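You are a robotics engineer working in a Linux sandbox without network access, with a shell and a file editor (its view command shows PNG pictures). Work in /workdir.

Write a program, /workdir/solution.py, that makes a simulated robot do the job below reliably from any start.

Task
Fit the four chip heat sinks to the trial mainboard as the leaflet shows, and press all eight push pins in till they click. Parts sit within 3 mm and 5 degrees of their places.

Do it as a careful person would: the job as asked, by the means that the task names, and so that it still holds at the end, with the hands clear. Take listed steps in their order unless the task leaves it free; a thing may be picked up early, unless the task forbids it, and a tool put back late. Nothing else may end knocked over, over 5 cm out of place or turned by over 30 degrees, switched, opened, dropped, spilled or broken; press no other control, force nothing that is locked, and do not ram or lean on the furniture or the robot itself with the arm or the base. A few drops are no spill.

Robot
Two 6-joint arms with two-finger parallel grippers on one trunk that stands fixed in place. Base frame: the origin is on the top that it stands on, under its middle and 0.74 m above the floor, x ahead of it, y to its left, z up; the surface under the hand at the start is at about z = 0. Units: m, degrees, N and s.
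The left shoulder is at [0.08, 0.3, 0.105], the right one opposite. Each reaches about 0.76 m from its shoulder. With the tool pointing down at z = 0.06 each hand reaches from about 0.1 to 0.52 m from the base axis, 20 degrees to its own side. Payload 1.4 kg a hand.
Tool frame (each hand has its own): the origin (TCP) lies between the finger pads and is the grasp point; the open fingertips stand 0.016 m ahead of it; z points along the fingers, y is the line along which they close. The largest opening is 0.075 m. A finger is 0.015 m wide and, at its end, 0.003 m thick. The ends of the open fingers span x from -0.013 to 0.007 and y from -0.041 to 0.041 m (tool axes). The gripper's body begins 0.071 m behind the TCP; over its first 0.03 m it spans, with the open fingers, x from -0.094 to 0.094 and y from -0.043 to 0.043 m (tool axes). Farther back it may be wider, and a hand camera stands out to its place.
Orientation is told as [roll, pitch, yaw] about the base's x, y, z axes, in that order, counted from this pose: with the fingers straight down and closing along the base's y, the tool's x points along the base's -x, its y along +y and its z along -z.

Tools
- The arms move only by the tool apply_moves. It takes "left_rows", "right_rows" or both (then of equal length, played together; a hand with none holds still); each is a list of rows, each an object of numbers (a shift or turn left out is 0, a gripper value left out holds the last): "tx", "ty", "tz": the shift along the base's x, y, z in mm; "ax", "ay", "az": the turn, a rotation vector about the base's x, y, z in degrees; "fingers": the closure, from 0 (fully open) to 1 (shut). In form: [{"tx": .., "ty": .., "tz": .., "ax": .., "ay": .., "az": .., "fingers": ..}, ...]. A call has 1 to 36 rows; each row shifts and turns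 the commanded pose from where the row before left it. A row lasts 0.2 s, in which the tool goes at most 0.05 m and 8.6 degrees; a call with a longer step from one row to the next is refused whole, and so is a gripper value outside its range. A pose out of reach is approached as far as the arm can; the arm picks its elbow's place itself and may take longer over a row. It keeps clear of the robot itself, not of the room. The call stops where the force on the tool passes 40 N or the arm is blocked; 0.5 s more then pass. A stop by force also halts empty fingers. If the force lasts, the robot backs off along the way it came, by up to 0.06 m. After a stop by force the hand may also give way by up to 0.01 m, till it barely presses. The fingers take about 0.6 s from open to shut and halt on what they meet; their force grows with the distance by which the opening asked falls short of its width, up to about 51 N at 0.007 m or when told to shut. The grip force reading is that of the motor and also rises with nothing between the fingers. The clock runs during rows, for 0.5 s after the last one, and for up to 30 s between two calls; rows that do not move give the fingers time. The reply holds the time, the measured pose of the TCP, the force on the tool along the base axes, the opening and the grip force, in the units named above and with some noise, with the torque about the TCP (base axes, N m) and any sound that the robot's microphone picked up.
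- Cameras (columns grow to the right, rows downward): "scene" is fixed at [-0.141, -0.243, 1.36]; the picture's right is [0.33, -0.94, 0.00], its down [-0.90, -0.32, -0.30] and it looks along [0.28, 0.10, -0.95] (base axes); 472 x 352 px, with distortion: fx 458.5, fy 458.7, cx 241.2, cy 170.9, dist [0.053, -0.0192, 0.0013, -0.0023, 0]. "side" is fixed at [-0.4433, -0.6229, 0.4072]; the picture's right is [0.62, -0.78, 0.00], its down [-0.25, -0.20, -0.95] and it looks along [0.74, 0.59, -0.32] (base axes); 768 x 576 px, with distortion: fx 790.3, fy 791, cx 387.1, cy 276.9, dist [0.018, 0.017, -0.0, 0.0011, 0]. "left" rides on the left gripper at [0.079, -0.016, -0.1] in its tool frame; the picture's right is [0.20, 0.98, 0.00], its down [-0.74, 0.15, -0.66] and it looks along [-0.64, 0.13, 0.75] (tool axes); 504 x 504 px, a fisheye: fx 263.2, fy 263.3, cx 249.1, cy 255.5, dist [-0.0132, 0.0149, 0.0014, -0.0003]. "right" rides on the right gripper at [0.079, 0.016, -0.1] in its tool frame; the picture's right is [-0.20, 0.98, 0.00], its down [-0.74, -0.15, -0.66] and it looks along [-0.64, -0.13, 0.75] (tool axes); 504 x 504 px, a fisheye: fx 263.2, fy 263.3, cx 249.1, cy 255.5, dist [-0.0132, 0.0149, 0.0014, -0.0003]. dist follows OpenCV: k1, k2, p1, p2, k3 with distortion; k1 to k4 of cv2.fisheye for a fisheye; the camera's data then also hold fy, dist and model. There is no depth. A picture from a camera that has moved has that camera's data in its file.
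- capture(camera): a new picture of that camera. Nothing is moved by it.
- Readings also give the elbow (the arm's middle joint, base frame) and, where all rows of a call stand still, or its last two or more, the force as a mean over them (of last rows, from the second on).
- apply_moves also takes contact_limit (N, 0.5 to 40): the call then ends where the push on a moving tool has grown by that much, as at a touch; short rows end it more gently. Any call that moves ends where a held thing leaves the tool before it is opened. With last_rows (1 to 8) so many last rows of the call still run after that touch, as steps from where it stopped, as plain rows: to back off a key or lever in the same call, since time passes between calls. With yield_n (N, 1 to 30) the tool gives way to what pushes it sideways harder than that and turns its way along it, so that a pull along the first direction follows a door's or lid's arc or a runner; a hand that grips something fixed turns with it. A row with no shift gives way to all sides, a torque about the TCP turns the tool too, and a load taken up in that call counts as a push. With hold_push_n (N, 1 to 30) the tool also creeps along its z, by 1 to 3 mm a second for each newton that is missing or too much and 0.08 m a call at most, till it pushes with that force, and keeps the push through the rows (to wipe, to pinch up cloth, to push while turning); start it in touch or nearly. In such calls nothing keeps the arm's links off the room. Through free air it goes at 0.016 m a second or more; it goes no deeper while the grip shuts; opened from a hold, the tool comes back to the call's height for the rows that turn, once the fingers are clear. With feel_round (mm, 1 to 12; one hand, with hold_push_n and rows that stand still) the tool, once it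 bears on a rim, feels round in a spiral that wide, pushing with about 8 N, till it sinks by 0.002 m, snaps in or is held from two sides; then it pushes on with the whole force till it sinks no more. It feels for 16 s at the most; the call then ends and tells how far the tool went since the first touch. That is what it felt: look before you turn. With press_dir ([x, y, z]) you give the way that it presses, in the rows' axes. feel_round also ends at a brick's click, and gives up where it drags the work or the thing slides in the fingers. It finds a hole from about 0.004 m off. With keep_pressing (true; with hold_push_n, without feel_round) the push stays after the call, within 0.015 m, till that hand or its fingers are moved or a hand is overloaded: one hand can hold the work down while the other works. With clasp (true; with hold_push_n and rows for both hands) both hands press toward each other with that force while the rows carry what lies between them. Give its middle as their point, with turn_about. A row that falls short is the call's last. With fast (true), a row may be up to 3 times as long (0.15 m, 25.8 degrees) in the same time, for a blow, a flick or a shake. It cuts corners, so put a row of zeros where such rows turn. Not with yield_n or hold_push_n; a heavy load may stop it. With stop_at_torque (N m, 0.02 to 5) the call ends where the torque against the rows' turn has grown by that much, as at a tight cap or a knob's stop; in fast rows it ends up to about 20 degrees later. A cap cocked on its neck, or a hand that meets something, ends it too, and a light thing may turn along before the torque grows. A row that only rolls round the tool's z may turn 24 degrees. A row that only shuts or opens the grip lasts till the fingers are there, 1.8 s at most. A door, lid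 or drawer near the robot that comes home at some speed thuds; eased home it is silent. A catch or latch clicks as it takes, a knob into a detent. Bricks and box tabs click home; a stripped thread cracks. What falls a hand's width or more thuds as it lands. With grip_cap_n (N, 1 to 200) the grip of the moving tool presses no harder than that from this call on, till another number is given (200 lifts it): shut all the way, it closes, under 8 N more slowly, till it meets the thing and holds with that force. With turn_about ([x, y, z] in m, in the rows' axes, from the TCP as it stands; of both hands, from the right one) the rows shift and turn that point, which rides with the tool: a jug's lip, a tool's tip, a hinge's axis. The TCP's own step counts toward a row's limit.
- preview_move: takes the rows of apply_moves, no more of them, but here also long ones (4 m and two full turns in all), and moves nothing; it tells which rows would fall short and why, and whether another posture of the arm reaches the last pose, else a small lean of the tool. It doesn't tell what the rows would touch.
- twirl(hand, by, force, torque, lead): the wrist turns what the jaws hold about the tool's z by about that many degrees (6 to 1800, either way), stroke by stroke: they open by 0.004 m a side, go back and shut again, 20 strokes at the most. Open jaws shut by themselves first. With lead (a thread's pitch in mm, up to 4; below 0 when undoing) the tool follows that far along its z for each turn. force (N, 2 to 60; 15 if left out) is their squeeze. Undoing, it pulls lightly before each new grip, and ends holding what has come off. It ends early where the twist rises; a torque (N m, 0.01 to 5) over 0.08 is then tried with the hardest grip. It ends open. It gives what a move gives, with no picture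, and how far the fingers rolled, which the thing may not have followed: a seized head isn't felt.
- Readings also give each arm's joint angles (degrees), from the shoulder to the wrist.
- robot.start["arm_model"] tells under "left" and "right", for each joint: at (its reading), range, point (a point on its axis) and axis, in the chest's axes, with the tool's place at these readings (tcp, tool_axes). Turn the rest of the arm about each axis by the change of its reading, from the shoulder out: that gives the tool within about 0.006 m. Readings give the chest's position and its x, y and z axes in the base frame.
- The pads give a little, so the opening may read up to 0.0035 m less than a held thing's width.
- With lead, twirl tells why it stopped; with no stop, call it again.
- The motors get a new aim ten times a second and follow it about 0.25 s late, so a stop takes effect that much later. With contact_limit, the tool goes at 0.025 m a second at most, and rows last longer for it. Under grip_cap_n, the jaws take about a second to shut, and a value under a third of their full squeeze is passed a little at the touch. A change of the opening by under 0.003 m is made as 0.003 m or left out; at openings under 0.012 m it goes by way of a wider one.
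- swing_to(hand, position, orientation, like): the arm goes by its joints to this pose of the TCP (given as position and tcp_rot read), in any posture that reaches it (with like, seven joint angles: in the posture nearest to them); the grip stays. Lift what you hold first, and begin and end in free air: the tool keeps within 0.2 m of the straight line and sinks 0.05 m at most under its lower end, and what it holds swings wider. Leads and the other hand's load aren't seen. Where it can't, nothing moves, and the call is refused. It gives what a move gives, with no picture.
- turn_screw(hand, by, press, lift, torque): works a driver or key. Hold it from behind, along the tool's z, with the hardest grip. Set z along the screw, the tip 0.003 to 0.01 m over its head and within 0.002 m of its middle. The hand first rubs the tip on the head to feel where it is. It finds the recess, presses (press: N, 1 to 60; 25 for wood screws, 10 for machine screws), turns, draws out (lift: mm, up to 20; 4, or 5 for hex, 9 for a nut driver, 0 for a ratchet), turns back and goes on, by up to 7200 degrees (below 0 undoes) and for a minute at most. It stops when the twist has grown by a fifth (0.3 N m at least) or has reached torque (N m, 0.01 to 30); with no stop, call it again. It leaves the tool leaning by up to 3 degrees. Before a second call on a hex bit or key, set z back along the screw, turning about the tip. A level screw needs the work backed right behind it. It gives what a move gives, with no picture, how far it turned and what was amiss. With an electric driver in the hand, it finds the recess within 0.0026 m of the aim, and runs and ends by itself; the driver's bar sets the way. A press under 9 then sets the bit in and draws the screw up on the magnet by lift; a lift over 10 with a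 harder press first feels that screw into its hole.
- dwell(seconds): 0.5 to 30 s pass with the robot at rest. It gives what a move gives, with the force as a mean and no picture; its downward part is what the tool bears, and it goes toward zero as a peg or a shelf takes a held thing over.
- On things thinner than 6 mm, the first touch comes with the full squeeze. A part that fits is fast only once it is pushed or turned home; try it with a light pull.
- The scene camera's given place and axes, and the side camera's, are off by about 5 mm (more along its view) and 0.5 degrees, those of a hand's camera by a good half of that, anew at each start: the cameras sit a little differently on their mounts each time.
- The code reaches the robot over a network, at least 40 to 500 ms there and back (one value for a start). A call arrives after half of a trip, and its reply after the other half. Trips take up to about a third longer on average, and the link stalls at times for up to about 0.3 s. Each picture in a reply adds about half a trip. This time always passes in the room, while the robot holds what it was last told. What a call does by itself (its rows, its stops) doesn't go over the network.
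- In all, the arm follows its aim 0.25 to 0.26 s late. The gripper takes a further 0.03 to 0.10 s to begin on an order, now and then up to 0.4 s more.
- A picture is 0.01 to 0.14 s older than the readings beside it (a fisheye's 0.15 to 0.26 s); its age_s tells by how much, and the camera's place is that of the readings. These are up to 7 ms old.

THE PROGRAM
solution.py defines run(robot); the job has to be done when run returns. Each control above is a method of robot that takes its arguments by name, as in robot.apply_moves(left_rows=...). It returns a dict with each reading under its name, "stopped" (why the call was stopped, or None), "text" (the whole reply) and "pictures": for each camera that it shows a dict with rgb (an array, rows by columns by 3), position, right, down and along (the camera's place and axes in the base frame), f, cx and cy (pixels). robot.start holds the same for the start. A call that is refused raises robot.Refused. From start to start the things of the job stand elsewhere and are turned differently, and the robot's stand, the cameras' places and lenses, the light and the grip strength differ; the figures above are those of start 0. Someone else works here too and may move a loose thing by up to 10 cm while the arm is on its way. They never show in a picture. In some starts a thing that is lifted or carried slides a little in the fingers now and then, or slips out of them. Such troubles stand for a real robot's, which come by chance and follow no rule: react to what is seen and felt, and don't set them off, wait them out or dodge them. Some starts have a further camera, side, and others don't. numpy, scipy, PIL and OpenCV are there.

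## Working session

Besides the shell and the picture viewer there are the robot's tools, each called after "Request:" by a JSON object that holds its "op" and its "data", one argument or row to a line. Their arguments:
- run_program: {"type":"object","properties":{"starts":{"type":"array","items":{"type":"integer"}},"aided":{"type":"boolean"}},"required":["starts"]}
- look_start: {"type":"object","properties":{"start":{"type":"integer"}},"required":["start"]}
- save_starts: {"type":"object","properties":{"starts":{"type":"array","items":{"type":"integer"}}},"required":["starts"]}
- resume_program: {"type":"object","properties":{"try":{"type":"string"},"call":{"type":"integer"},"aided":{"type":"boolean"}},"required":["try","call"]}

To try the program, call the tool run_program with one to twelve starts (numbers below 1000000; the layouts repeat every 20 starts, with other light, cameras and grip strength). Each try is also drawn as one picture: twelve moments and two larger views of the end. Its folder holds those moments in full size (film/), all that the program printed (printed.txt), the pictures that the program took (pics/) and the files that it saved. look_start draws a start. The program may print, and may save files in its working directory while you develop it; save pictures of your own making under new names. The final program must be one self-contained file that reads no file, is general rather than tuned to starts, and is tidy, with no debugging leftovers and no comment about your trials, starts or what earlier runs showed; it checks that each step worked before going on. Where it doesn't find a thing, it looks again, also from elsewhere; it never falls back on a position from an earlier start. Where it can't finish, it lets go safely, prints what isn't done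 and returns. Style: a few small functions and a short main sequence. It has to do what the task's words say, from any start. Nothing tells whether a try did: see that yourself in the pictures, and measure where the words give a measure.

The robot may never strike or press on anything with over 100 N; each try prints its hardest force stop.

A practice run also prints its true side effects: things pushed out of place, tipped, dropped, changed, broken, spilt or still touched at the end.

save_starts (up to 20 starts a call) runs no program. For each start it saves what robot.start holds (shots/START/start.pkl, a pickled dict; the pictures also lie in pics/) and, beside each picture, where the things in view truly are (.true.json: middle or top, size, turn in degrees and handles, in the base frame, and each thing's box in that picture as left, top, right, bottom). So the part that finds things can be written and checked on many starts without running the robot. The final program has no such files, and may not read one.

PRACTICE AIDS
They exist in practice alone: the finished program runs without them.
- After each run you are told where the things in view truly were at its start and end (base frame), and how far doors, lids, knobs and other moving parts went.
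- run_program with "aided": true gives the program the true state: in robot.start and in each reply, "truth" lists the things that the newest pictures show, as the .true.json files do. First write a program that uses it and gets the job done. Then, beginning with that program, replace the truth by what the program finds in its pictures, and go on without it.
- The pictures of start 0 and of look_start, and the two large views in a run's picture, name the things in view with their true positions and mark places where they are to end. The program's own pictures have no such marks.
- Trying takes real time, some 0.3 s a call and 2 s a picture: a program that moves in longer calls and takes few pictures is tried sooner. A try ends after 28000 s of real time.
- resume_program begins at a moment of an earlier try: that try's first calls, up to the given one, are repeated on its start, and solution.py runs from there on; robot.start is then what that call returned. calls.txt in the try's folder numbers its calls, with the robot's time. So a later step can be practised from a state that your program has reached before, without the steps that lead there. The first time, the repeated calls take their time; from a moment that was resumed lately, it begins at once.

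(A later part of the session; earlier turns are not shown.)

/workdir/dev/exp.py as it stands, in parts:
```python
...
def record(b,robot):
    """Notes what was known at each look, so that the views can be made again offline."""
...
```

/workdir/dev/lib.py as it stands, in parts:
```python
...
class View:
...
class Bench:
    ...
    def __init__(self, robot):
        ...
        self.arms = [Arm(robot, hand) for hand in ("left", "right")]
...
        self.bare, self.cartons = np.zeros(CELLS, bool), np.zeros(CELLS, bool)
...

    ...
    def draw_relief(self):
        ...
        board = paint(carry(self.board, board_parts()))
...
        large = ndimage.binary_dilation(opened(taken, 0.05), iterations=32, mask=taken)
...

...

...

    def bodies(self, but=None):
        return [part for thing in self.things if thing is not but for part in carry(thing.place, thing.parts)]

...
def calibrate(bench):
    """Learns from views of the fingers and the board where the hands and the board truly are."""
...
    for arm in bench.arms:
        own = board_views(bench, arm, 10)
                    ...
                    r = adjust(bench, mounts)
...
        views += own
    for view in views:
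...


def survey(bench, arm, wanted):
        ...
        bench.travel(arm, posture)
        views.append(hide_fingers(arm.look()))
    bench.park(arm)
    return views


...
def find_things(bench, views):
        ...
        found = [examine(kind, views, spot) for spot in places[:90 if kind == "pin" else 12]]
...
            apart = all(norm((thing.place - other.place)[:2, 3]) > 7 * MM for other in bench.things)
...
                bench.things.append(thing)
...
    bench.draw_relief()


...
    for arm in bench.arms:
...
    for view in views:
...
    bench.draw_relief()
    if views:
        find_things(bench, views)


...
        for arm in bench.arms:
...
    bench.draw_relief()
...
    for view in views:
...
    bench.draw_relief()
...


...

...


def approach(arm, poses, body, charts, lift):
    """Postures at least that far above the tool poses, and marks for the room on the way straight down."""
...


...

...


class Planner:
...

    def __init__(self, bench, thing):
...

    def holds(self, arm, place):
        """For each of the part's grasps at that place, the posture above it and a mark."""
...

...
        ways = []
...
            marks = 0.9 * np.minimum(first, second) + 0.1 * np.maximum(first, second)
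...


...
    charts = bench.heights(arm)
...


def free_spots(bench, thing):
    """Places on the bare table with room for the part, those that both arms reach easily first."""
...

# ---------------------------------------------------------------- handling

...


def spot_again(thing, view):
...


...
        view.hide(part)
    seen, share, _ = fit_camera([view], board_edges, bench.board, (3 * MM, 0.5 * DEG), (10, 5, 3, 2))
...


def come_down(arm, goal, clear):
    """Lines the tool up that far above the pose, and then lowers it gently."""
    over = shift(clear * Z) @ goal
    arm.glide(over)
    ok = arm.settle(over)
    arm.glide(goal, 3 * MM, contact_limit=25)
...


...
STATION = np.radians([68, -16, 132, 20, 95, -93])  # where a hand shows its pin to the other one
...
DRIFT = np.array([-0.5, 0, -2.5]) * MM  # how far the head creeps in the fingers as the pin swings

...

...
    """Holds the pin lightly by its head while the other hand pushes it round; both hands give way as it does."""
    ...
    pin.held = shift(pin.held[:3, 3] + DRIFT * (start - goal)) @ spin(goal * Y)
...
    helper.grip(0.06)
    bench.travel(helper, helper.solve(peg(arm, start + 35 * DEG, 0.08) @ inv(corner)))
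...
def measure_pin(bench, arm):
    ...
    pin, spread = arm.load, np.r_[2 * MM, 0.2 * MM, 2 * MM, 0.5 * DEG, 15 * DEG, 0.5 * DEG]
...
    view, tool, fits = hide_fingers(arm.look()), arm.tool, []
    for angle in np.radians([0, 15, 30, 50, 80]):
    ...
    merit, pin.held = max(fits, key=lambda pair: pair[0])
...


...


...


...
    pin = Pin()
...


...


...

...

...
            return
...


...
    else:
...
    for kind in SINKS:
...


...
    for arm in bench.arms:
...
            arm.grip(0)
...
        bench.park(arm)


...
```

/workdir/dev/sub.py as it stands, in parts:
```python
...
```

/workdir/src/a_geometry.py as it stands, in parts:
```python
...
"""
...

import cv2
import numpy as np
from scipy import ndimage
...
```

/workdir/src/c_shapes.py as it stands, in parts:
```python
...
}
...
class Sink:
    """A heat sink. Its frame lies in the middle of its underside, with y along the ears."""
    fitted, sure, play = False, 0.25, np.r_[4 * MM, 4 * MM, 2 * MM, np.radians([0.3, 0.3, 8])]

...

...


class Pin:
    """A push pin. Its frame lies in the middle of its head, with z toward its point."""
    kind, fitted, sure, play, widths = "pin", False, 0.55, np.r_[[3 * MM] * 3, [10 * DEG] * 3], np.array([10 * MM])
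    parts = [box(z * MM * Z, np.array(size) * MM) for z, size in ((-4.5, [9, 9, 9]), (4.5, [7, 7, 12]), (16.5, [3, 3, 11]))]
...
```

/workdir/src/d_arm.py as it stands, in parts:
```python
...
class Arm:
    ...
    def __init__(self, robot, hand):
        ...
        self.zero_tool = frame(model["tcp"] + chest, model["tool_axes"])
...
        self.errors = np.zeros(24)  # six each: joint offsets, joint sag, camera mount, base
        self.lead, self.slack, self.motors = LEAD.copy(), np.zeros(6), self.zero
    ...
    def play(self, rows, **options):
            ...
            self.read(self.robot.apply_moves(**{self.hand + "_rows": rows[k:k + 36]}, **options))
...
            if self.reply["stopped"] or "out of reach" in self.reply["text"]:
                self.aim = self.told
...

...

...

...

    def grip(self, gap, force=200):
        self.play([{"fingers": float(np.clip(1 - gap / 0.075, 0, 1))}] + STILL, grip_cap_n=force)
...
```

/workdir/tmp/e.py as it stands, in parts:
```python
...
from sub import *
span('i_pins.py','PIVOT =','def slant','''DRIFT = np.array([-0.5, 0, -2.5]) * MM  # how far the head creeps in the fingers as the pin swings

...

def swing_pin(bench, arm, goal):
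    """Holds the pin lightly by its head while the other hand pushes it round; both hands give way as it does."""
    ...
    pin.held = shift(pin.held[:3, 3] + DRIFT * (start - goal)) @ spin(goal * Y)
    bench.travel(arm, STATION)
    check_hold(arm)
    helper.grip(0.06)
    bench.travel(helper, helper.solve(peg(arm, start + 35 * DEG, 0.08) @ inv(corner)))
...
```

```bash
cd /workdir && python - <<'E'
import sys; sys.path.insert(0,'dev')
from sub import *
sub('a_geometry.py',('import cv2\n','from collections import namedtuple\n\nimport cv2\n'))
sub('c_shapes.py',
('''    sure, play = 0.25, np.r_''','''    fitted, sure, play = False, 0.25, np.r_'''),
('''    def rest(self):
        """The pose in which the part is taken: upright, and not under the table."""
        x, y, z = self.place[:3, 3]
        return flat(x, y, np.arctan2(self.place[1, 0], self.place[0, 0]), z * (z > 4 * MM))''',
'''    def rest(self, place):
        """The pose in which the part is taken from a place: upright, and not under the table."""
        x, y, z = place[:3, 3]
        return flat(x, y, np.arctan2(place[1, 0], place[0, 0]), z * (z > 4 * MM))'''),
('''    kind, sure, play, widths = "pin", 0.55,''','''    kind, fitted, sure, play, widths = "pin", False, 0.55,'''),
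('''    def rest(self):
        """The pose in which the part is taken: with its x upward, and not under the table."""
        axis = self.place[:3, 2]
        side = unit(np.cross(axis, Z))
        return frame(np.maximum(self.place[:3, 3],''','''    def rest(self, place):
        """The pose in which the part is taken from a place: with its x upward, and not under the table."""
        axis = place[:3, 2]
        side = unit(np.cross(axis, Z))
        return frame(np.maximum(place[:3, 3],'''))
sub('d_arm.py',
('        self.load = None\n','        self.load, self.clicks = None, 0\n'),
('''            if self.reply["stopped"] or''','''            self.clicks += "snap" in self.reply["text"] or "click" in self.reply["text"].partition("heard:")[2]
            if self.reply["stopped"] or'''),
('''    def grip(self''','''    def push(self, depth):
        """Aims that much farther down; the soft arm makes a force of it."""
        self.aim = shift(-depth * Z) @ self.aim
        self.play([{"tz": -depth / MM / 4}] * 4 + STILL, contact_limit=20)

    def off(self, goal, point=TIP * Z):
        """Where a point of the tool stands, counted from its place at the goal."""
        return carry(self.tool, [point])[0] - carry(goal, [point])[0]

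    def holds(self):
        return bool(self.load) and (np.abs(self.gap + 1.5 * MM - self.load.widths) < 3 * MM).any()

    def grip(self'''))
sub('e_bench.py',
('''        self.board, self.things, self.sightings = None, [], []''','''        self.board, self.things, self.sightings, self.last_place = None, [], [], None'''),
('''        labels = ndimage.label(self.bare)[0]
        known = grown(board > 0, 0.012) | grown(paint(self.bodies()) > 0, 0.007)
        taken = opened((labels != np.bincount(labels[self.bare]).argmax()) & ~known, 0.004)''',
'''        self.bare |= grown(paint(self.bodies()) > 0, 0.007)
        labels = ndimage.label(self.bare | grown(board > 0, 0.012))[0]
        taken = opened(labels != np.bincount(labels[self.bare]).argmax(), 0.004)'''),
('''    def bodies(self''','''    def loose(self, kind):
        return [thing for thing in self.things if thing.kind == kind and not thing.fitted]

    def bodies(self'''))
sub('f_calibrate.py',
('''        LOG("rms", r.std())
''','''        if sum(s[0].arm is arm for s in bench.sightings) < 5:
            raise Trouble(f"the {arm.hand} camera does not see the board well")
        LOG("rms", r.std(), len(bench.sightings))
'''),
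('    mounts, views = [], []\n','    mounts, views, bench.sightings = [], [], []\n'),
('''        views.append(hide_fingers(arm.look()))
    return views''','''        views.append(hide_fingers(arm.look()))
    bench.park(arm)
    return views'''))
sub('g_find.py',
('''            apart = all(''','''            borne = thing.place[2, 3] < at(bench.relief, carry(thing.place, all_over(thing.parts))).max() + 9 * MM
            apart = all('''),
('''        for thing in sorted(found, key=lambda thing: -thing.merit):
''','''        for thing in sorted((thing for thing in found if thing.merit > thing.sure), key=lambda thing: -thing.merit):
'''),
('''            if thing.merit > thing.sure and apart and kind in bench.missing():
                bench.things.append(thing)
    bench.draw_relief()
''','''            if borne and apart and kind in bench.missing():
                bench.things.append(thing)
                LOG("found", kind, thing.merit, thing.place[:3, 3] / MM, thing.place[:3, 2])
    bench.draw_relief()


def look_for_parts(bench, near=None, views=()):
    """Searches the whole table, or the ground near a point, for the parts that are missing."""
    ground = grid(np.arange(0.04, 0.6, 0.03), np.arange(-0.66, 0.67, 0.03), [0])
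    ground = ground[(at(bench.relief, ground) < 0.09) & (near is None or norm((ground - near)[:, :2]) < 0.14)]
    views = list(views)
    for arm in bench.arms:
        wanted = ground[(ground[:, 1] * arm.side > -0.02) & (norm((ground - arm.pivots[0])[:, :2]) > 0.09)]
        views += survey(bench, arm, wanted) if len(wanted) else []
    for view in views:
        bench.note_ground(view)
    bench.draw_relief()
    if views:
        find_things(bench, views)


def look_round(bench):
    """Finds the board, learns the arms' errors from it, and finds the parts."""
    for turned in (0.3, 1):
        for arm in bench.arms:
            bench.park(arm, turned)
        view = bench.overview()
    bench.board = bench.rough_board = find_board(view)
    if bench.board is None:
        raise Trouble("the board is not in sight")
    bench.draw_relief()
    views = calibrate(bench)
    for view in views:
        bench.note_ground(view)
    bench.draw_relief()
    look_for_parts(bench, None, views)


def find_again(bench):
    """Looks for what has been moved or dropped: first where it was last known, then everywhere."""
    for near in ([] if bench.last_place is None else [bench.last_place]) + [None]:
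        if bench.missing():
            LOG("search", bench.missing(), near)
            look_for_parts(bench, near)
'''))

span('h_handle.py','NO, GOOD =','def approach','''NO, POOR, FAIR, GOOD = -99.0, -3.0, 2.0, 2.7  # marks for the room and reach that a move has
Way = namedtuple("Way", "mark thing arm grasp above")


''')
span('h_handle.py','class Planner','    def holds','''def best_of(ways):
    return max(ways, key=lambda way: way.mark)


class Planner:
    """Weighs ways to take one part."""

    def __init__(self, bench, thing):
        self.thing, self.charts = thing, {arm: bench.heights(arm, thing) for arm in bench.arms}

''')
span('h_handle.py','    def best(self','def free_spots','''    def best(self, onward=None, place=None):
        """The best way to take the part; onward marks, for each arm and grasp, how the job can go on from it."""
        ways = []
        for arm in self.charts:
            above, first = self.holds(arm, self.thing.rest(self.thing.place if place is None else place))
            second = onward[arm] if onward else first
            marks = 0.9 * np.minimum(first, second) + 0.1 * np.maximum(first, second)
            ways.append(Way(marks.max(), self.thing, arm, marks.argmax(), above[marks.argmax()]))
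        return best_of(ways)


def places_for(bench, arm, thing, places, gap):
    """For each of the places of a held part, the posture above it and a mark."""
    charts = bench.heights(arm)
    return approach(arm, places @ inv(thing.held), arm.body(gap), charts, lift_for(thing, places, charts))


''')
span('h_handle.py','# ---------------------------------------------------------------- handling',None,'''# ---------------------------------------------------------------- handling

RELEASE = 9 * MM
NUDGES = [0 * X] * 2 + [spin(k * 144 * DEG * Z)[:3, 0] * 1.1 * MM for k in range(5)]


def spot_again(thing, view):
    """Fits a part near where it is thought to be, and tells whether it is there."""
    expected, play, fits = thing.place, thing.play * [1, 1, 0.2, 0.3, 0.3, 1], []
    search(thing, [view], nudged(expected, RANDOM.normal(0, play * [1, 1, 1, 1, 1, 0.5], (1500, 6))), play)
    for thing.place in (thing.place, expected):
        share = refine(thing, [view], thing.play * [1, 1, 0.3, 0.2, 0.2, 1], (5, 3, 2, 2))
        fits.append((share, contrast(thing, [view], thing.place[None])[0], thing.place))
    share, score, thing.place = max(fits, key=lambda found: found[0] * (0.3 + found[1]))
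    LOG("  spot", share, score, between(expected, thing.place) / np.repeat([MM, DEG], 3))
    return share > 0.45 and share * score > 0.4 * thing.sure


def board_in(bench, view):
    """The correction of the board's pose for the arm in the posture in which it took the view."""
    load = view.arm.load
    for part in bench.bodies() + (list(carry(view.arm.tool @ load.held, load.parts)) if load else []):
        view.hide(part)
    seen, share, _ = fit_camera([view], board_edges, bench.board, (3 * MM, 0.5 * DEG), (10, 5, 3, 2))
    LOG("  board", share, between(bench.board, view.place @ seen) / np.repeat([MM, DEG], 3))
    return view.place @ seen @ inv(bench.board) if share > 0.3 else np.eye(4)


def come_down(arm, goal, clear):
    """Lines the tool up that far above the pose, and then lowers it gently."""
    over = shift(clear * Z) @ goal
    arm.glide(over)
    ok = arm.settle(over)
    arm.glide(goal, 3 * MM, contact_limit=25)
    LOG("  down", ok, arm.off(goal) / MM)
    arm.settle(goal, within=MM, tries=2)
    LOG("  down", arm.off(goal) / MM, arm.reply[arm.hand + "_force"])


def line_up(bench, arm, place, point, clear):
    """Holds the part that far over a place on the board, as the hand's camera sees it; gives the tool's goal."""
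    goal = place @ inv(arm.load.held)
    arm.glide(shift((clear + 2 * MM) * Z) @ goal)
    goal = board_in(bench, hide_fingers(arm.look())) @ goal
    ok = arm.settle(shift(clear * Z) @ goal, point)
    LOG("  lined", ok, arm.off(goal, point) / MM)
    return goal


def go_up(arm, above):
    """Lifts the tool straight up to the height of that posture."""
    arm.glide(shift((arm.chain(above)[0] - arm.tool)[2, 3] * Z) @ arm.tool)


def check_hold(bench, arm):
    if not arm.holds():
        raise Trouble(f"the {arm.hand} hand does not hold the {arm.load.kind} part")
    bench.last_place = arm.tool[:3, 3]


def carry_to(bench, arm, posture):
    bench.travel(arm, posture)
    check_hold(bench, arm)


def pick(bench, way):
    thing, arm = way.thing, way.arm
    grasp, gap, _ = (column[way.grasp] for column in thing.grasps())
    LOG("pick", thing.kind, arm.hand, way.grasp, way.mark, thing.place[:3, 3] / MM)
    bench.park(bench.other(arm))
    arm.grip(gap)
    bench.travel(arm, way.above)
    bench.things.remove(thing)
    bench.last_place = thing.place[:3, 3]
    if not spot_again(thing, hide_fingers(arm.look())):
        raise Trouble(f"the {thing.kind} part is no longer where it was")
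    place = thing.rest(thing.place)
    come_down(arm, place @ grasp, 8 * MM)
    if arm.off(place @ grasp)[2] > 3.5 * MM:
        raise Trouble(f"the fingers do not get down round the {thing.kind} part")
    arm.grip(0)
    arm.load, thing.held = thing, inv(arm.tool) @ place
    thing.held[1, 3] = 0
    go_up(arm, way.above)
    LOG("  held", arm.gap, thing.held[:3, 3] / MM)
    check_hold(bench, arm)


def let_go(bench, arm, above, opening=RELEASE):
    thing, arm.load = arm.load, None
    thing.place = arm.tool @ thing.held
    bench.things.append(thing)
    arm.grip(arm.gap + opening)
    go_up(arm, above)


def set_down(bench, arm, onward=None):
    """Lays the held part on the table, at a free place from which it can be taken well."""
    thing = arm.load
    planner, spots = Planner(bench, thing), free_spots(bench, thing)[:60]
    places = (shift(spots)[:, None] @ spin(np.outer(np.arange(0, 360, 30) * DEG, Z))).reshape(-1, 4, 4) @ thing.lying()
    above, marks = places_for(bench, arm, thing, places, arm.gap + RELEASE)
    order = np.argsort(np.arange(len(places)) // 12 * 0.1 + RANDOM.random(len(places)) - marks.clip(max=GOOD))[:20]
    best, hope = (NO / 2, -1), min(GOOD, max(m.max() for m in onward.values())) if onward else GOOD
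    for k in order[marks[order] > NO / 2]:
        best = max(best, (min(marks[k], max(planner.best(onward, places[k]).mark, -10 - 10 * abs(places[k, 1, 3]))), k))
        if best[0] >= hope:
            break
    k = best[1]
    if k < 0:
        raise Trouble(f"there is no place to lay the {thing.kind} part down")
    LOG("set down", best[0], places[k, :3, 3] / MM)
    carry_to(bench, arm, above[k])
    come_down(arm, shift(-0.5 * MM * Z) @ places[k] @ inv(thing.held), 6 * MM)
    let_go(bench, arm, above[k])


def fetch(bench, things, onward):
    """Takes up one of the parts in a grasp that suits the next step, laying it elsewhere first if need be."""
    hope = min(FAIR, max(marks.max() for marks in onward.values()))
    for relays in range(3):
        planners = [Planner(bench, thing) for thing in things]
        way = best_of(planner.best(onward) for planner in planners)
        if way.mark > hope - 0.4 or relays == 2:
            break
        relay = best_of(planner.best() for planner in planners)
        if relay.mark < max(POOR, way.mark + 0.4):
            break
        pick(bench, relay)
        set_down(bench, relay.arm, onward)
    if way.mark < POOR:
        raise Trouble(f"the {way.thing.kind} part cannot be taken where it lies")
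    pick(bench, way)
    return way.arm


# ---------------------------------------------------------------- sinks

def measure_sink(arm):
    """Finds how the sink sits in the fingers."""
    sink, tool, spread = arm.load, arm.tool, np.r_[3 * MM, 0.3 * MM, 3 * MM, 0.5 * DEG, 3 * DEG, 0.5 * DEG]
    x, share, _ = fit([hide_fingers(arm.look())], sink.edges, lambda x: tool @ nudged(sink.held, x), spread, (8, 6, 4, 3, 2, 2))
    LOG("  in hand", share, x / np.repeat([MM, DEG], 3))
    if share < 0.45:
        raise Trouble(f"the {sink.kind} sink has slid in the fingers")
    sink.held = nudged(sink.held, x)


def check_seat(bench, arm, sink, seat):
    """Looks whether the sink lies flat between its guides."""
    view = hide_fingers(arm.look())
    shown, sink.place = view.open.copy(), seat
    correction = board_in(bench, view)
    view.open, sink.place = shown, correction @ seat
    share = refine(sink, [view], np.repeat([2 * MM, 3 * DEG], 3), (5, 4, 3, 2, 2))
    sink.place = inv(correction) @ sink.place
    miss = between(seat, sink.place)
    LOG("  seated", share, miss / np.repeat([MM, DEG], 3))
    if share > 0.45 and norm(miss[:3]) < 2.2 * MM and norm(miss[3:]) < 4 * DEG:
        sink.place, sink.fitted = seat, True


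def seat_sink(bench, arm, seats):
    """Lowers the held sink between its guides."""
    sink = arm.load
    above, marks = places_for(bench, arm, sink, seats, arm.gap + RELEASE)
    seat, above = seats[marks.argmax()], above[marks.argmax()]
    LOG("seat", marks)
    if marks.max() < POOR:
        raise Trouble(f"the {arm.hand} arm cannot reach the {sink.kind} sink's seat")
    carry_to(bench, arm, above)
    for nudge in NUDGES[1:]:
        measure_sink(arm)
        point = sink.held[:3, 3]
        goal = line_up(bench, arm, shift(1.5 * nudge) @ seat, point, 8 * MM)
        arm.settle(goal, point, tries=1)
        arm.push(6 * MM)
        height = arm.off(goal, point)[2]
        LOG("  lowered", arm.off(goal, point) / MM, arm.reply[arm.hand + "_force"])
        if height < 1.5 * MM:
            arm.follow([arm.q])
            let_go(bench, arm, above)
            return check_seat(bench, arm, sink, seat)
        go_up(arm, above)
        check_hold(bench, arm)
    raise Trouble(f"the {sink.kind} sink does not go down between its guides")


def fit_sink(bench, kind):
    """Brings a sink onto its chip, unless it is there already."""
    for _ in range(4):
        for sink in bench.loose(kind):
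            seats, planner = bench.board @ sink.seat @ spin(np.outer([0, np.pi], Z)), Planner(bench, sink)
            onward = {arm: np.max([planner.holds(arm, seat)[1] for seat in seats], 0) for arm in bench.arms}
            seat_sink(bench, fetch(bench, [sink], onward), seats)
    if kind in bench.missing() or bench.loose(kind):
        raise Trouble(f"the {kind} sink is not on its chip")
''')
sub('i_pins.py',
('''DRIFT =''','''SLANT = 30 * DEG  # between pin and fingers, for the hand to have room beside a sink
SUNK = 11.5 * MM  # how far a fitted pin's point lies under the top of the ear
DRIFT ='''),
('def swing_pin(bench, arm, goal):','def swing_pin(bench, arm, goal=SLANT):'),
('''    bench.travel(arm, STATION)
    check_hold(arm)
''','''    carry_to(bench, arm, STATION)
'''),
('''    bench.travel(arm, over_bare_table(bench, arm)[0])
    check_hold(arm)
''','''    carry_to(bench, arm, over_bare_table(bench, arm)[0])
'''),
('''    LOG("pin", merit, slant(pin) / DEG, pin.held[:3, 3] / MM, before[:3, 3] / MM)
''','''    LOG("  pin", merit, slant(pin) / DEG, pin.held[:3, 3] / MM, before[:3, 3] / MM)
    if merit < 0.5:
        pin.held = before
        raise Trouble("the pin is not seen well in the fingers")


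def open_holes(bench):
    """The poses of the pins that are still to be fitted, those beside the tallest sinks first."""
    sinks = sorted((thing for thing in bench.things if thing.fitted and thing.kind != "pin"), key=lambda sink: -sink.body[2])
    holes = [sink.place @ shift(hole + (EAR[2] + POINT - SUNK) * Z) @ DOWN for sink in sinks for hole in sink.holes]
    return [hole for hole in holes if all(norm((hole - thing.place)[:3, 3]) > 5 * MM for thing in bench.things if thing.fitted)]


def way_in(bench, arm, pin, hole):
    """The mark, the pin's pose and the posture above it, for the best heading of the hand at a hole."""
    places = hole @ spin(np.outer(np.arange(0, 360, 7.5) * DEG, Z))
    above, marks = places_for(bench, arm, pin, places, 10.5 * MM)
    k = (marks + 0.1 * (np.roll(marks, 1) + np.roll(marks, -1)).clip(0)).argmax()
    return marks[k], places[k], above[k]


def ways_onward(bench, hole):
    """For each arm and grasp of a lying pin, a mark for swinging it and bringing it to the hole."""
    pin = Pin()
    pin.held, held = shift([-MM, 0, 8.5 * MM]) @ spin(SLANT * Y), inv(pin.grasps()[0])
    swings = (np.abs(np.arctan2(held[:, 0, 2], held[:, 2, 2]) - 78 * DEG) < 25 * DEG) & (held[:, 2, 3] < 12 * MM)
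    return {arm: np.where(swings, way_in(bench, arm, pin, hole)[0], NO) for arm in bench.arms}


def learn_depth(bench, arm, place):
    """The pin's point stands on the ear: that tells how far from the camera the pin is."""
    pin, view = arm.load, hide_fingers(arm.look())
    point = carry(arm.tool @ pin.held, [POINT * Z])[0]
    ray = unit(point - view.place[:3, 3])
    height = point[2] - carry(board_in(bench, view) @ place, [(POINT - SUNK) * Z])[0, 2]
    LOG("  touch", height / MM)
    pin.held = inv(arm.tool) @ shift(np.clip(-height / ray[2], -4 * MM, 4 * MM) * ray) @ arm.tool @ pin.held


def press_pin(arm, goal, point):
    """Feels for the hole, and presses harder and harder if the pin is in it; tells whether it clicked."""
    clicks = arm.clicks
    arm.settle(shift((SUNK - 3 * MM) * Z) @ goal, point, tries=1)
    for _ in range(6):
        arm.push(7 * MM)
        off, force = arm.off(goal, point), arm.reply[arm.hand + "_force"][2]
        LOG("  press", off / MM, arm.reply[arm.hand + "_force"], arm.clicks - clicks)
        if arm.clicks > clicks or off[2] > SUNK - 2.8 * MM or norm(off[:2]) > 4 * MM or force > 24:
            break
    return arm.clicks > clicks


def insert_pin(bench, arm, holes):
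    """Presses the held pin into the first of the holes that the hand has room for; tells whether it clicked."""
    pin = arm.load
    mark, place, above = max((way_in(bench, arm, pin, hole) for hole in holes), key=lambda way: min(way[0], 1.4))
    LOG("insert", mark, (inv(bench.board) @ place)[:2, 3] / MM, above / DEG)
    if mark < -0.5:
        raise Trouble("the hand has no room at a hole with the pin held like this")
    carry_to(bench, arm, above)
    for attempt, nudge in enumerate(NUDGES):
        point = carry(pin.held, [POINT * Z])[0]
        goal = line_up(bench, arm, shift(nudge) @ place, point, SUNK + 2.5 * MM)
        if press_pin(arm, goal, point):
            arm.glide(shift(-arm.off(goal, point)[2] * Z) @ arm.tool)
            let_go(bench, arm, above, 4.5 * MM)
            pin.place, pin.fitted = place, True
            return True
        if attempt == 0:
            learn_depth(bench, arm, place)
        arm.glide(shift((SUNK + 3 * MM - arm.off(goal, point)[2]) * Z) @ arm.tool)
        check_hold(bench, arm)
    go_up(arm, above)
    return False


def fit_pin(bench):
    """Takes a lying pin, turns it along the fingers and presses it into a hole."""
    holes = open_holes(bench)
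    if not bench.loose("pin"):
        raise Trouble("no more pins are in sight")
    arm = fetch(bench, bench.loose("pin"), ways_onward(bench, holes[0]))
    for _ in range(4):
        if slant(arm.load) > SLANT + 12 * DEG:
            swing_pin(bench, arm)
        measure_pin(bench, arm)
        if slant(arm.load) < SLANT + 12 * DEG and insert_pin(bench, arm, holes):
            return
    raise Trouble("the pin does not go in")
'''))
open('src/j_main.py','w').write('''

# ---------------------------------------------------------------- the job

def clear_board(bench):
    """Lays the pins that lie on the board or its carrier onto the table."""
    while any(map(bench.loose, SINKS)):
        ways = [Planner(bench, pin).best() for pin in bench.loose("pin")
                if (np.abs(carry(inv(bench.board) @ pin.place, all_over(pin.parts))[:, :2]) < CARRIER_SIZE / 2).all(1).any()]
        if not ways or best_of(ways).mark < POOR:
            return
        way = best_of(ways)
        pick(bench, way)
        set_down(bench, way.arm, ways_onward(bench, bench.board @ shift(0.04 * Z) @ DOWN))


def do_job(bench):
    """Does whatever of the job is still open."""
    if bench.things:
        find_again(bench)
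    else:
        look_round(bench)
        find_again(bench)
    clear_board(bench)
    for kind in SINKS:
        fit_sink(bench, kind)
    while open_holes(bench):
        fit_pin(bench)


def stand_back(bench):
    """Lifts the hands, lays down what they hold and parks them."""
    for arm in bench.arms:
        arm.glide(shift(max(0, 0.085 - arm.tool[2, 3]) * Z) @ arm.tool)
    for arm in sorted(bench.arms, key=Arm.holds):
        if arm.holds():
            arm.grip(0)
            set_down(bench, arm)
            bench.things.pop()
        arm.load = None
        bench.park(arm)


def run(robot):
    bench = Bench(robot)
    for attempt in range(25):
        try:
            if attempt:
                stand_back(bench)
            do_job(bench)
            break
        except Trouble as trouble:
            print("Trying again:", trouble)
            LOG("TROUBLE", trouble)
    stand_back(bench)
    fitted = [thing.kind for thing in bench.things if thing.fitted]
    left = [f"the {kind} sink" for kind in SINKS if kind not in fitted]
    left += [f"{8 - fitted.count('pin')} of the pins"] * (fitted.count("pin") < 8)
    print("Not fitted: " + ", ".join(left) if left else "All four sinks are seated and all eight pins have clicked.")
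''')
E
./build.sh && python -c "
import sys; sys.path.insert(0,'dev'); import lib" && wc -l dev/lib.py
```

```text
1521 dev/lib.py
```

```bash
cd /workdir && cat > dev/whole.py <<'E'
import sys; sys.path+=['/workdir/dev','/workdir']
from exp import *
import gzip, copy, traceback
def save(b,n):
    c=copy.copy(b); c.robot=None; c.sightings=[]; c.arms=[copy.copy(a) for a in b.arms]
    for a in c.arms: a.robot=None
    pickle.dump(c,gzip.open(f'ck_{n}.gz','wb',1))
def restore(f): return pickle.load(gzip.open(f,'rb'))
def go(robot,run=None,call=0):
    robot=Tap(robot); robot.n=call
    b=restore(f'/workdir/runs/{run}/ck_{call}.gz') if run else Bench(robot)
    b.robot=robot
    for a in b.arms: a.robot=robot
    record(b,robot); lib.Bench=lambda r: b
    for name in ('clear_board','fit_sink','fit_pin','stand_back'):
        def wrap(f=getattr(lib,name),name=name):
            def g(*a):
                save(b,robot.n); LOG('==',name,*a[1:],'call',robot.n,'cpu',round(time.process_time())); return f(*a)
            return g
        setattr(lib,name,wrap())
    lib.print=lambda *a,**k: print(*a,**k) if 'file' in k else out.append(' '.join(map(str,a)))
    out=[]
    try: lib.run(robot)
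    except Exception: LOG(traceback.format_exc()); out.append(traceback.format_exc()[-150:])
    print(len(out)-1,'troubles;',out[-1])
E
cat > solution.py <<'E'
import sys; sys.path.insert(0,'/workdir/dev')
import whole
def run(robot): whole.go(robot)
E
python -c "import solution"
```

```text
(no output)
```

Request:
{"op": "run_program", "data": {
  "starts": [0,7],
  "aided": true
}}

```text
start 0: the program ran to its end; ended at 406 s after 160 calls; force stops 0; side effects: none; picture: runs/035_start0/film.png
truly, at the start (base frame, m): chip heat sink middle [0.396, 0.153, 0.013], turned 8.0 degrees; chip heat sink middle [0.203, 0.183, 0.009], turned -162.0 degrees; chip heat sink middle [0.372, 0.257, 0.012], turned -73.0 degrees; chip heat sink middle [0.184, 0.016, 0.008], turned 129.0 degrees; push pin middle [0.3, -0.411, 0.004], turned 80.0 degrees; push pin middle [0.268, -0.121, 0.011], turned -170.0 degrees; push pin middle [0.173, -0.417, 0.004], turned 114.0 degrees; push pin middle [0.219, -0.079, 0.004], turned -164.0 degrees; push pin middle [0.452, -0.029, 0.011], turned -84.0 degrees; push pin middle [0.479, -0.202, 0.004], turned -40.0 degrees; push pin middle [0.272, -0.221, 0.004], turned -63.0 degrees; push pin middle [0.157, -0.091, 0.004], turned -47.0 degrees; carton middle [0.48, 0.475, 0.045], turned 0.0 degrees; carton middle [0.48, -0.555, 0.045], turned 0.0 degrees; trial mainboard leaflet middle [0.607, 0.068, 0.133], turned -95.0 degrees; carton middle [0.48, 0.705, 0.045], turned 0.0 degrees
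truly, at the end (base frame, m): chip heat sink middle [0.396, 0.153, 0.013], turned 8.0 degrees; chip heat sink middle [0.203, 0.183, 0.009], turned -162.0 degrees; chip heat sink middle [0.372, 0.257, 0.012], turned -73.0 degrees; chip heat sink middle [0.184, 0.016, 0.008], turned 129.0 degrees; push pin middle [0.3, -0.411, 0.004], turned 80.0 degrees; push pin middle [0.268, -0.121, 0.011], turned -170.0 degrees; push pin middle [0.173, -0.417, 0.004], turned 114.0 degrees; push pin middle [0.219, -0.079, 0.004], turned -164.0 degrees; push pin middle [0.452, -0.029, 0.011], turned -84.0 degrees; push pin middle [0.479, -0.202, 0.004], turned -40.0 degrees; push pin middle [0.272, -0.221, 0.004], turned -63.0 degrees; push pin middle [0.157, -0.091, 0.004], turned -47.0 degrees; carton middle [0.48, -0.555, 0.045], turned 0.0 degrees; carton middle [0.48, 0.475, 0.045], turned 0.0 degrees; carton middle [0.48, 0.705, 0.045], turned 0.0 degrees; fin pack middle [0.285, 0.925, 0.01], turned -90.0 degrees
0 troubles; ,1))
    ~~~~~~~~~~~^^^^^^^^^^^^^^^^^^^^^^^^^^^^^^^^^^
_pickle.PicklingError: Can't pickle <class 'lib.Bench'>: it's not the same object as lib.Bench

start 7: the program ran to its end; ended at 257 s after 107 calls; force stops 0; side effects: none; picture: runs/035_start7/film.png
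truly, at the start (base frame, m): chip heat sink middle [0.372, 0.296, 0.013], turned 70.0 degrees; chip heat sink middle [0.273, 0.45, 0.009], turned 172.0 degrees; chip heat sink middle [0.17, 0.261, 0.012], turned 58.0 degrees; chip heat sink middle [0.292, 0.318, 0.008], turned 79.0 degrees; push pin middle [0.403, 0.094, 0.011], turned 161.0 degrees; push pin middle [0.171, 0.152, 0.004], turned 125.0 degrees; push pin middle [0.149, -0.248, 0.004], turned -107.0 degrees; push pin middle [0.324, -0.044, 0.007], turned -114.0 degrees; push pin middle [0.361, -0.285, 0.004], turned -43.0 degrees; push pin middle [0.147, -0.076, 0.004], turned -88.0 degrees; push pin middle [0.387, -0.143, 0.004], turned -127.0 degrees; push pin middle [0.114, -0.146, 0.004], turned -133.0 degrees; carton middle [0.43, -0.405, 0.045], turned 0.0 degrees; trial mainboard leaflet middle [0.55, 0.062, 0.133], turned -87.0 degrees; carton middle [0.43, 0.625, 0.045], turned 0.0 degrees
truly, at the end (base frame, m): chip heat sink middle [0.372, 0.296, 0.013], turned 70.0 degrees; chip heat sink middle [0.273, 0.45, 0.009], turned 172.0 degrees; chip heat sink middle [0.17, 0.261, 0.012], turned 58.0 degrees; chip heat sink middle [0.292, 0.318, 0.008], turned 79.0 degrees; push pin middle [0.403, 0.094, 0.011], turned 161.0 degrees; push pin middle [0.171, 0.152, 0.004], turned 125.0 degrees; push pin middle [0.149, -0.248, 0.004], turned -107.0 degrees; push pin middle [0.324, -0.044, 0.007], turned -114.0 degrees; push pin middle [0.361, -0.285, 0.004], turned -43.0 degrees; push pin middle [0.147, -0.076, 0.004], turned -88.0 degrees; push pin middle [0.387, -0.143, 0.004], turned -127.0 degrees; push pin middle [0.114, -0.146, 0.004], turned -133.0 degrees; carton middle [0.43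, 0.625, 0.045], turned 0.0 degrees; carton middle [0.43, -0.405, 0.045], turned 0.0 degrees; carton middle [0.43, 0.855, 0.045], turned 0.0 degrees
0 troubles; ,1))
    ~~~~~~~~~~~^^^^^^^^^^^^^^^^^^^^^^^^^^^^^^^^^^
_pickle.PicklingError: Can't pickle <class 'lib.Bench'>: it's not the same object as lib.Bench
```

```bash
cd /workdir && python - <<'E'
import sys; sys.path.insert(0,'dev')
from sub import *
sub('/workdir/dev/whole.py',("    record(b,robot); lib.Bench=lambda r: b\n","    record(b,robot)\n    def once(r): lib.Bench=Bench; return b\n    lib.Bench=once\n"))
E
grep -v "^ \|^Trace\|^_pick" runs/035_start0/log.txt | cut -c1-120; grep -v "^ \|^Trace\|^_pick" runs/035_start7/log.txt | cut -c1-120
```

```text
fingers 0.926
rms 0.524 10
fingers 0.922
rms 0.71 20
found pin 0.904 [ 484.38 -195.79    3.43] [-0.71 -0.7  -0.06]
found pin 0.872 [145.73 -83.66   6.28] [ 0.69 -0.72 -0.1 ]
found pin 0.861 [ 306.58 -414.41    7.37] [-0.98  0.16 -0.11]
found pin 0.847 [ 263.13 -212.26    6.55] [ 0.46 -0.88 -0.12]
found pin 0.837 [ 173.08 -427.28    6.99] [-0.39  0.92 -0.09]
found pin 0.824 [447.26 -19.57  12.81] [ 0.1  -0.99 -0.07]
found pin 0.731 [ 266.1  -111.44   14.08] [-0.13 -0.99 -0.11]
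found black 0.624 [393.9  151.74  -0.68] [0.01 0.01 1.  ]
found gold 0.744 [200.19 182.45   0.97] [ 0. -0.  1.]
found blue 0.637 [369.7  256.4   -1.02] [ 0. -0.  1.]
found silver 0.501 [179.46  15.64   1.8 ] [ 0.01 -0.    1.  ]
search ['pin'] None
found pin 0.833 [224.22 -76.62   7.56] [-0.96 -0.27 -0.11]

fingers 0.919
rms 0.656 10
fingers 0.941
rms 0.723 20
found pin 0.866 [ 363.82 -272.21    6.7 ] [-0.43 -0.89 -0.15]
found pin 0.855 [ 392.75 -130.99    5.47] [-0.61 -0.79 -0.05]
found pin 0.84 [401.39  85.82  13.07] [ 0.05  0.99 -0.09]
found pin 0.829 [ 138.25 -239.63    6.05] [ 0.83 -0.55 -0.1 ]
found pin 0.811 [180.78 159.06   5.78] [-0.95 -0.31 -0.09]
found pin 0.81 [ 106.76 -133.86    6.45] [ 0.5  -0.86 -0.08]
found pin 0.759 [134.4  -70.41   6.15] [ 0.96 -0.26 -0.08]
found pin 0.745 [329.56 -47.33   6.42] [-0.65  0.74  0.19]
found black 0.7 [371.87 299.82  -0.43] [0. 0. 1.]
found gold 0.776 [273.1  454.79   0.48] [0. 0. 1.]
found blue 0.344 [169.18 264.65  -0.43] [ 0. -0.  1.]
found silver 0.502 [291.3  322.15   0.32] [-0. -0.  1.]
```

Request:
{"op": "run_program", "data": {
  "starts": [0,7],
  "aided": true
}}

```text
start 0: the program ran to its end; ended at 2613 s after 1467 calls; force stops 1, the hardest at 40 N; side effects: none; picture: runs/036_start0/film.png
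truly, at the start (base frame, m): chip heat sink middle [0.396, 0.153, 0.013], turned 8.0 degrees; chip heat sink middle [0.203, 0.183, 0.009], turned -162.0 degrees; chip heat sink middle [0.372, 0.257, 0.012], turned -73.0 degrees; chip heat sink middle [0.184, 0.016, 0.008], turned 129.0 degrees; push pin middle [0.3, -0.411, 0.004], turned 80.0 degrees; push pin middle [0.268, -0.121, 0.011], turned -170.0 degrees; push pin middle [0.173, -0.417, 0.004], turned 114.0 degrees; push pin middle [0.219, -0.079, 0.004], turned -164.0 degrees; push pin middle [0.452, -0.029, 0.011], turned -84.0 degrees; push pin middle [0.479, -0.202, 0.004], turned -40.0 degrees; push pin middle [0.272, -0.221, 0.004], turned -63.0 degrees; push pin middle [0.157, -0.091, 0.004], turned -47.0 degrees; carton middle [0.48, 0.475, 0.045], turned 0.0 degrees; carton middle [0.48, -0.555, 0.045], turned 0.0 degrees; trial mainboard leaflet middle [0.607, 0.068, 0.133], turned -95.0 degrees; carton middle [0.48, 0.705, 0.045], turned 0.0 degrees
truly, at the end (base frame, m): chip heat sink middle [0.4, 0.008, 0.026], turned -90.0 degrees; chip heat sink middle [0.402, -0.11, 0.022], turned -90.0 degrees; chip heat sink middle [0.318, 0.014, 0.025], turned -90.0 degrees; chip heat sink middle [0.32, -0.104, 0.021], turned 90.0 degrees; push pin middle [0.32, -0.062, 0.021], turned 166.0 degrees; push pin middle [0.316, 0.045, 0.021], turned 128.0 degrees; push pin middle [0.409, -0.03, 0.021], turned -134.0 degrees; push pin middle [0.391, 0.046, 0.021], turned -173.0 degrees; push pin middle [0.32, -0.017, 0.021], turned 113.0 degrees; push pin middle [0.32, -0.146, 0.021], turned 23.0 degrees; push pin middle [0.406, -0.077, 0.021], turned 106.0 degrees; carton middle [0.48, -0.555,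 0.045], turned 0.0 degrees; carton middle [0.48, 0.475, 0.045], turned 0.0 degrees; carton middle [0.48, 0.705, 0.045], turned 0.0 degrees; fin pack middle [0.285, 0.925, 0.01], turned -90.0 degrees
2 troubles; All four sinks are seated and all eight pins have clicked.

start 7: the program ran to its end; ended at 1167 s after 720 calls; force stops 0; side effects: pp pin1 is still touched; picture: runs/036_start7/film.png
truly, at the start (base frame, m): chip heat sink middle [0.372, 0.296, 0.013], turned 70.0 degrees; chip heat sink middle [0.273, 0.45, 0.009], turned 172.0 degrees; chip heat sink middle [0.17, 0.261, 0.012], turned 58.0 degrees; chip heat sink middle [0.292, 0.318, 0.008], turned 79.0 degrees; push pin middle [0.403, 0.094, 0.011], turned 161.0 degrees; push pin middle [0.171, 0.152, 0.004], turned 125.0 degrees; push pin middle [0.149, -0.248, 0.004], turned -107.0 degrees; push pin middle [0.324, -0.044, 0.007], turned -114.0 degrees; push pin middle [0.361, -0.285, 0.004], turned -43.0 degrees; push pin middle [0.147, -0.076, 0.004], turned -88.0 degrees; push pin middle [0.387, -0.143, 0.004], turned -127.0 degrees; push pin middle [0.114, -0.146, 0.004], turned -133.0 degrees; carton middle [0.43, -0.405, 0.045], turned 0.0 degrees; trial mainboard leaflet middle [0.55, 0.062, 0.133], turned -87.0 degrees; carton middle [0.43, 0.625, 0.045], turned 0.0 degrees
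truly, at the end (base frame, m): chip heat sink middle [0.35, 0.158, 0.026], turned -90.0 degrees; chip heat sink middle [0.352, 0.04, 0.022], turned 90.0 degrees; chip heat sink middle [0.268, 0.164, 0.025], turned 90.0 degrees; chip heat sink middle [0.27, 0.046, 0.021], turned 90.0 degrees; push pin middle [0.403, 0.094, 0.011], turned 161.0 degrees; push pin middle [0.334, 0.202, 0.077], turned -174.0 degrees; push pin middle [0.149, -0.248, 0.004], turned -107.0 degrees; push pin middle [0.094, 0.069, 0.004], turned -137.0 degrees; push pin middle [0.361, -0.285, 0.004], turned -43.0 degrees; push pin middle [0.147, -0.076, 0.004], turned -88.0 degrees; push pin middle [0.387, -0.143, 0.004], turned -127.0 degrees; push pin middle [0.114, -0.146, 0.004], turned -133.0 degrees; trial mainboard leaflet middle [0.55, 0.062, 0.133], turned -87.0 degrees; carton middle [0.43, -0.405, 0.045], turned 0.0 degrees; carton middle [0.43, 0.625, 0.045], turned 0.0 degrees
25 troubles; e 1221, in set_down
    raise Trouble(f"there is no place to lay the {thing.kind} part down")
lib.Trouble: there is no place to lay the pin part down
```

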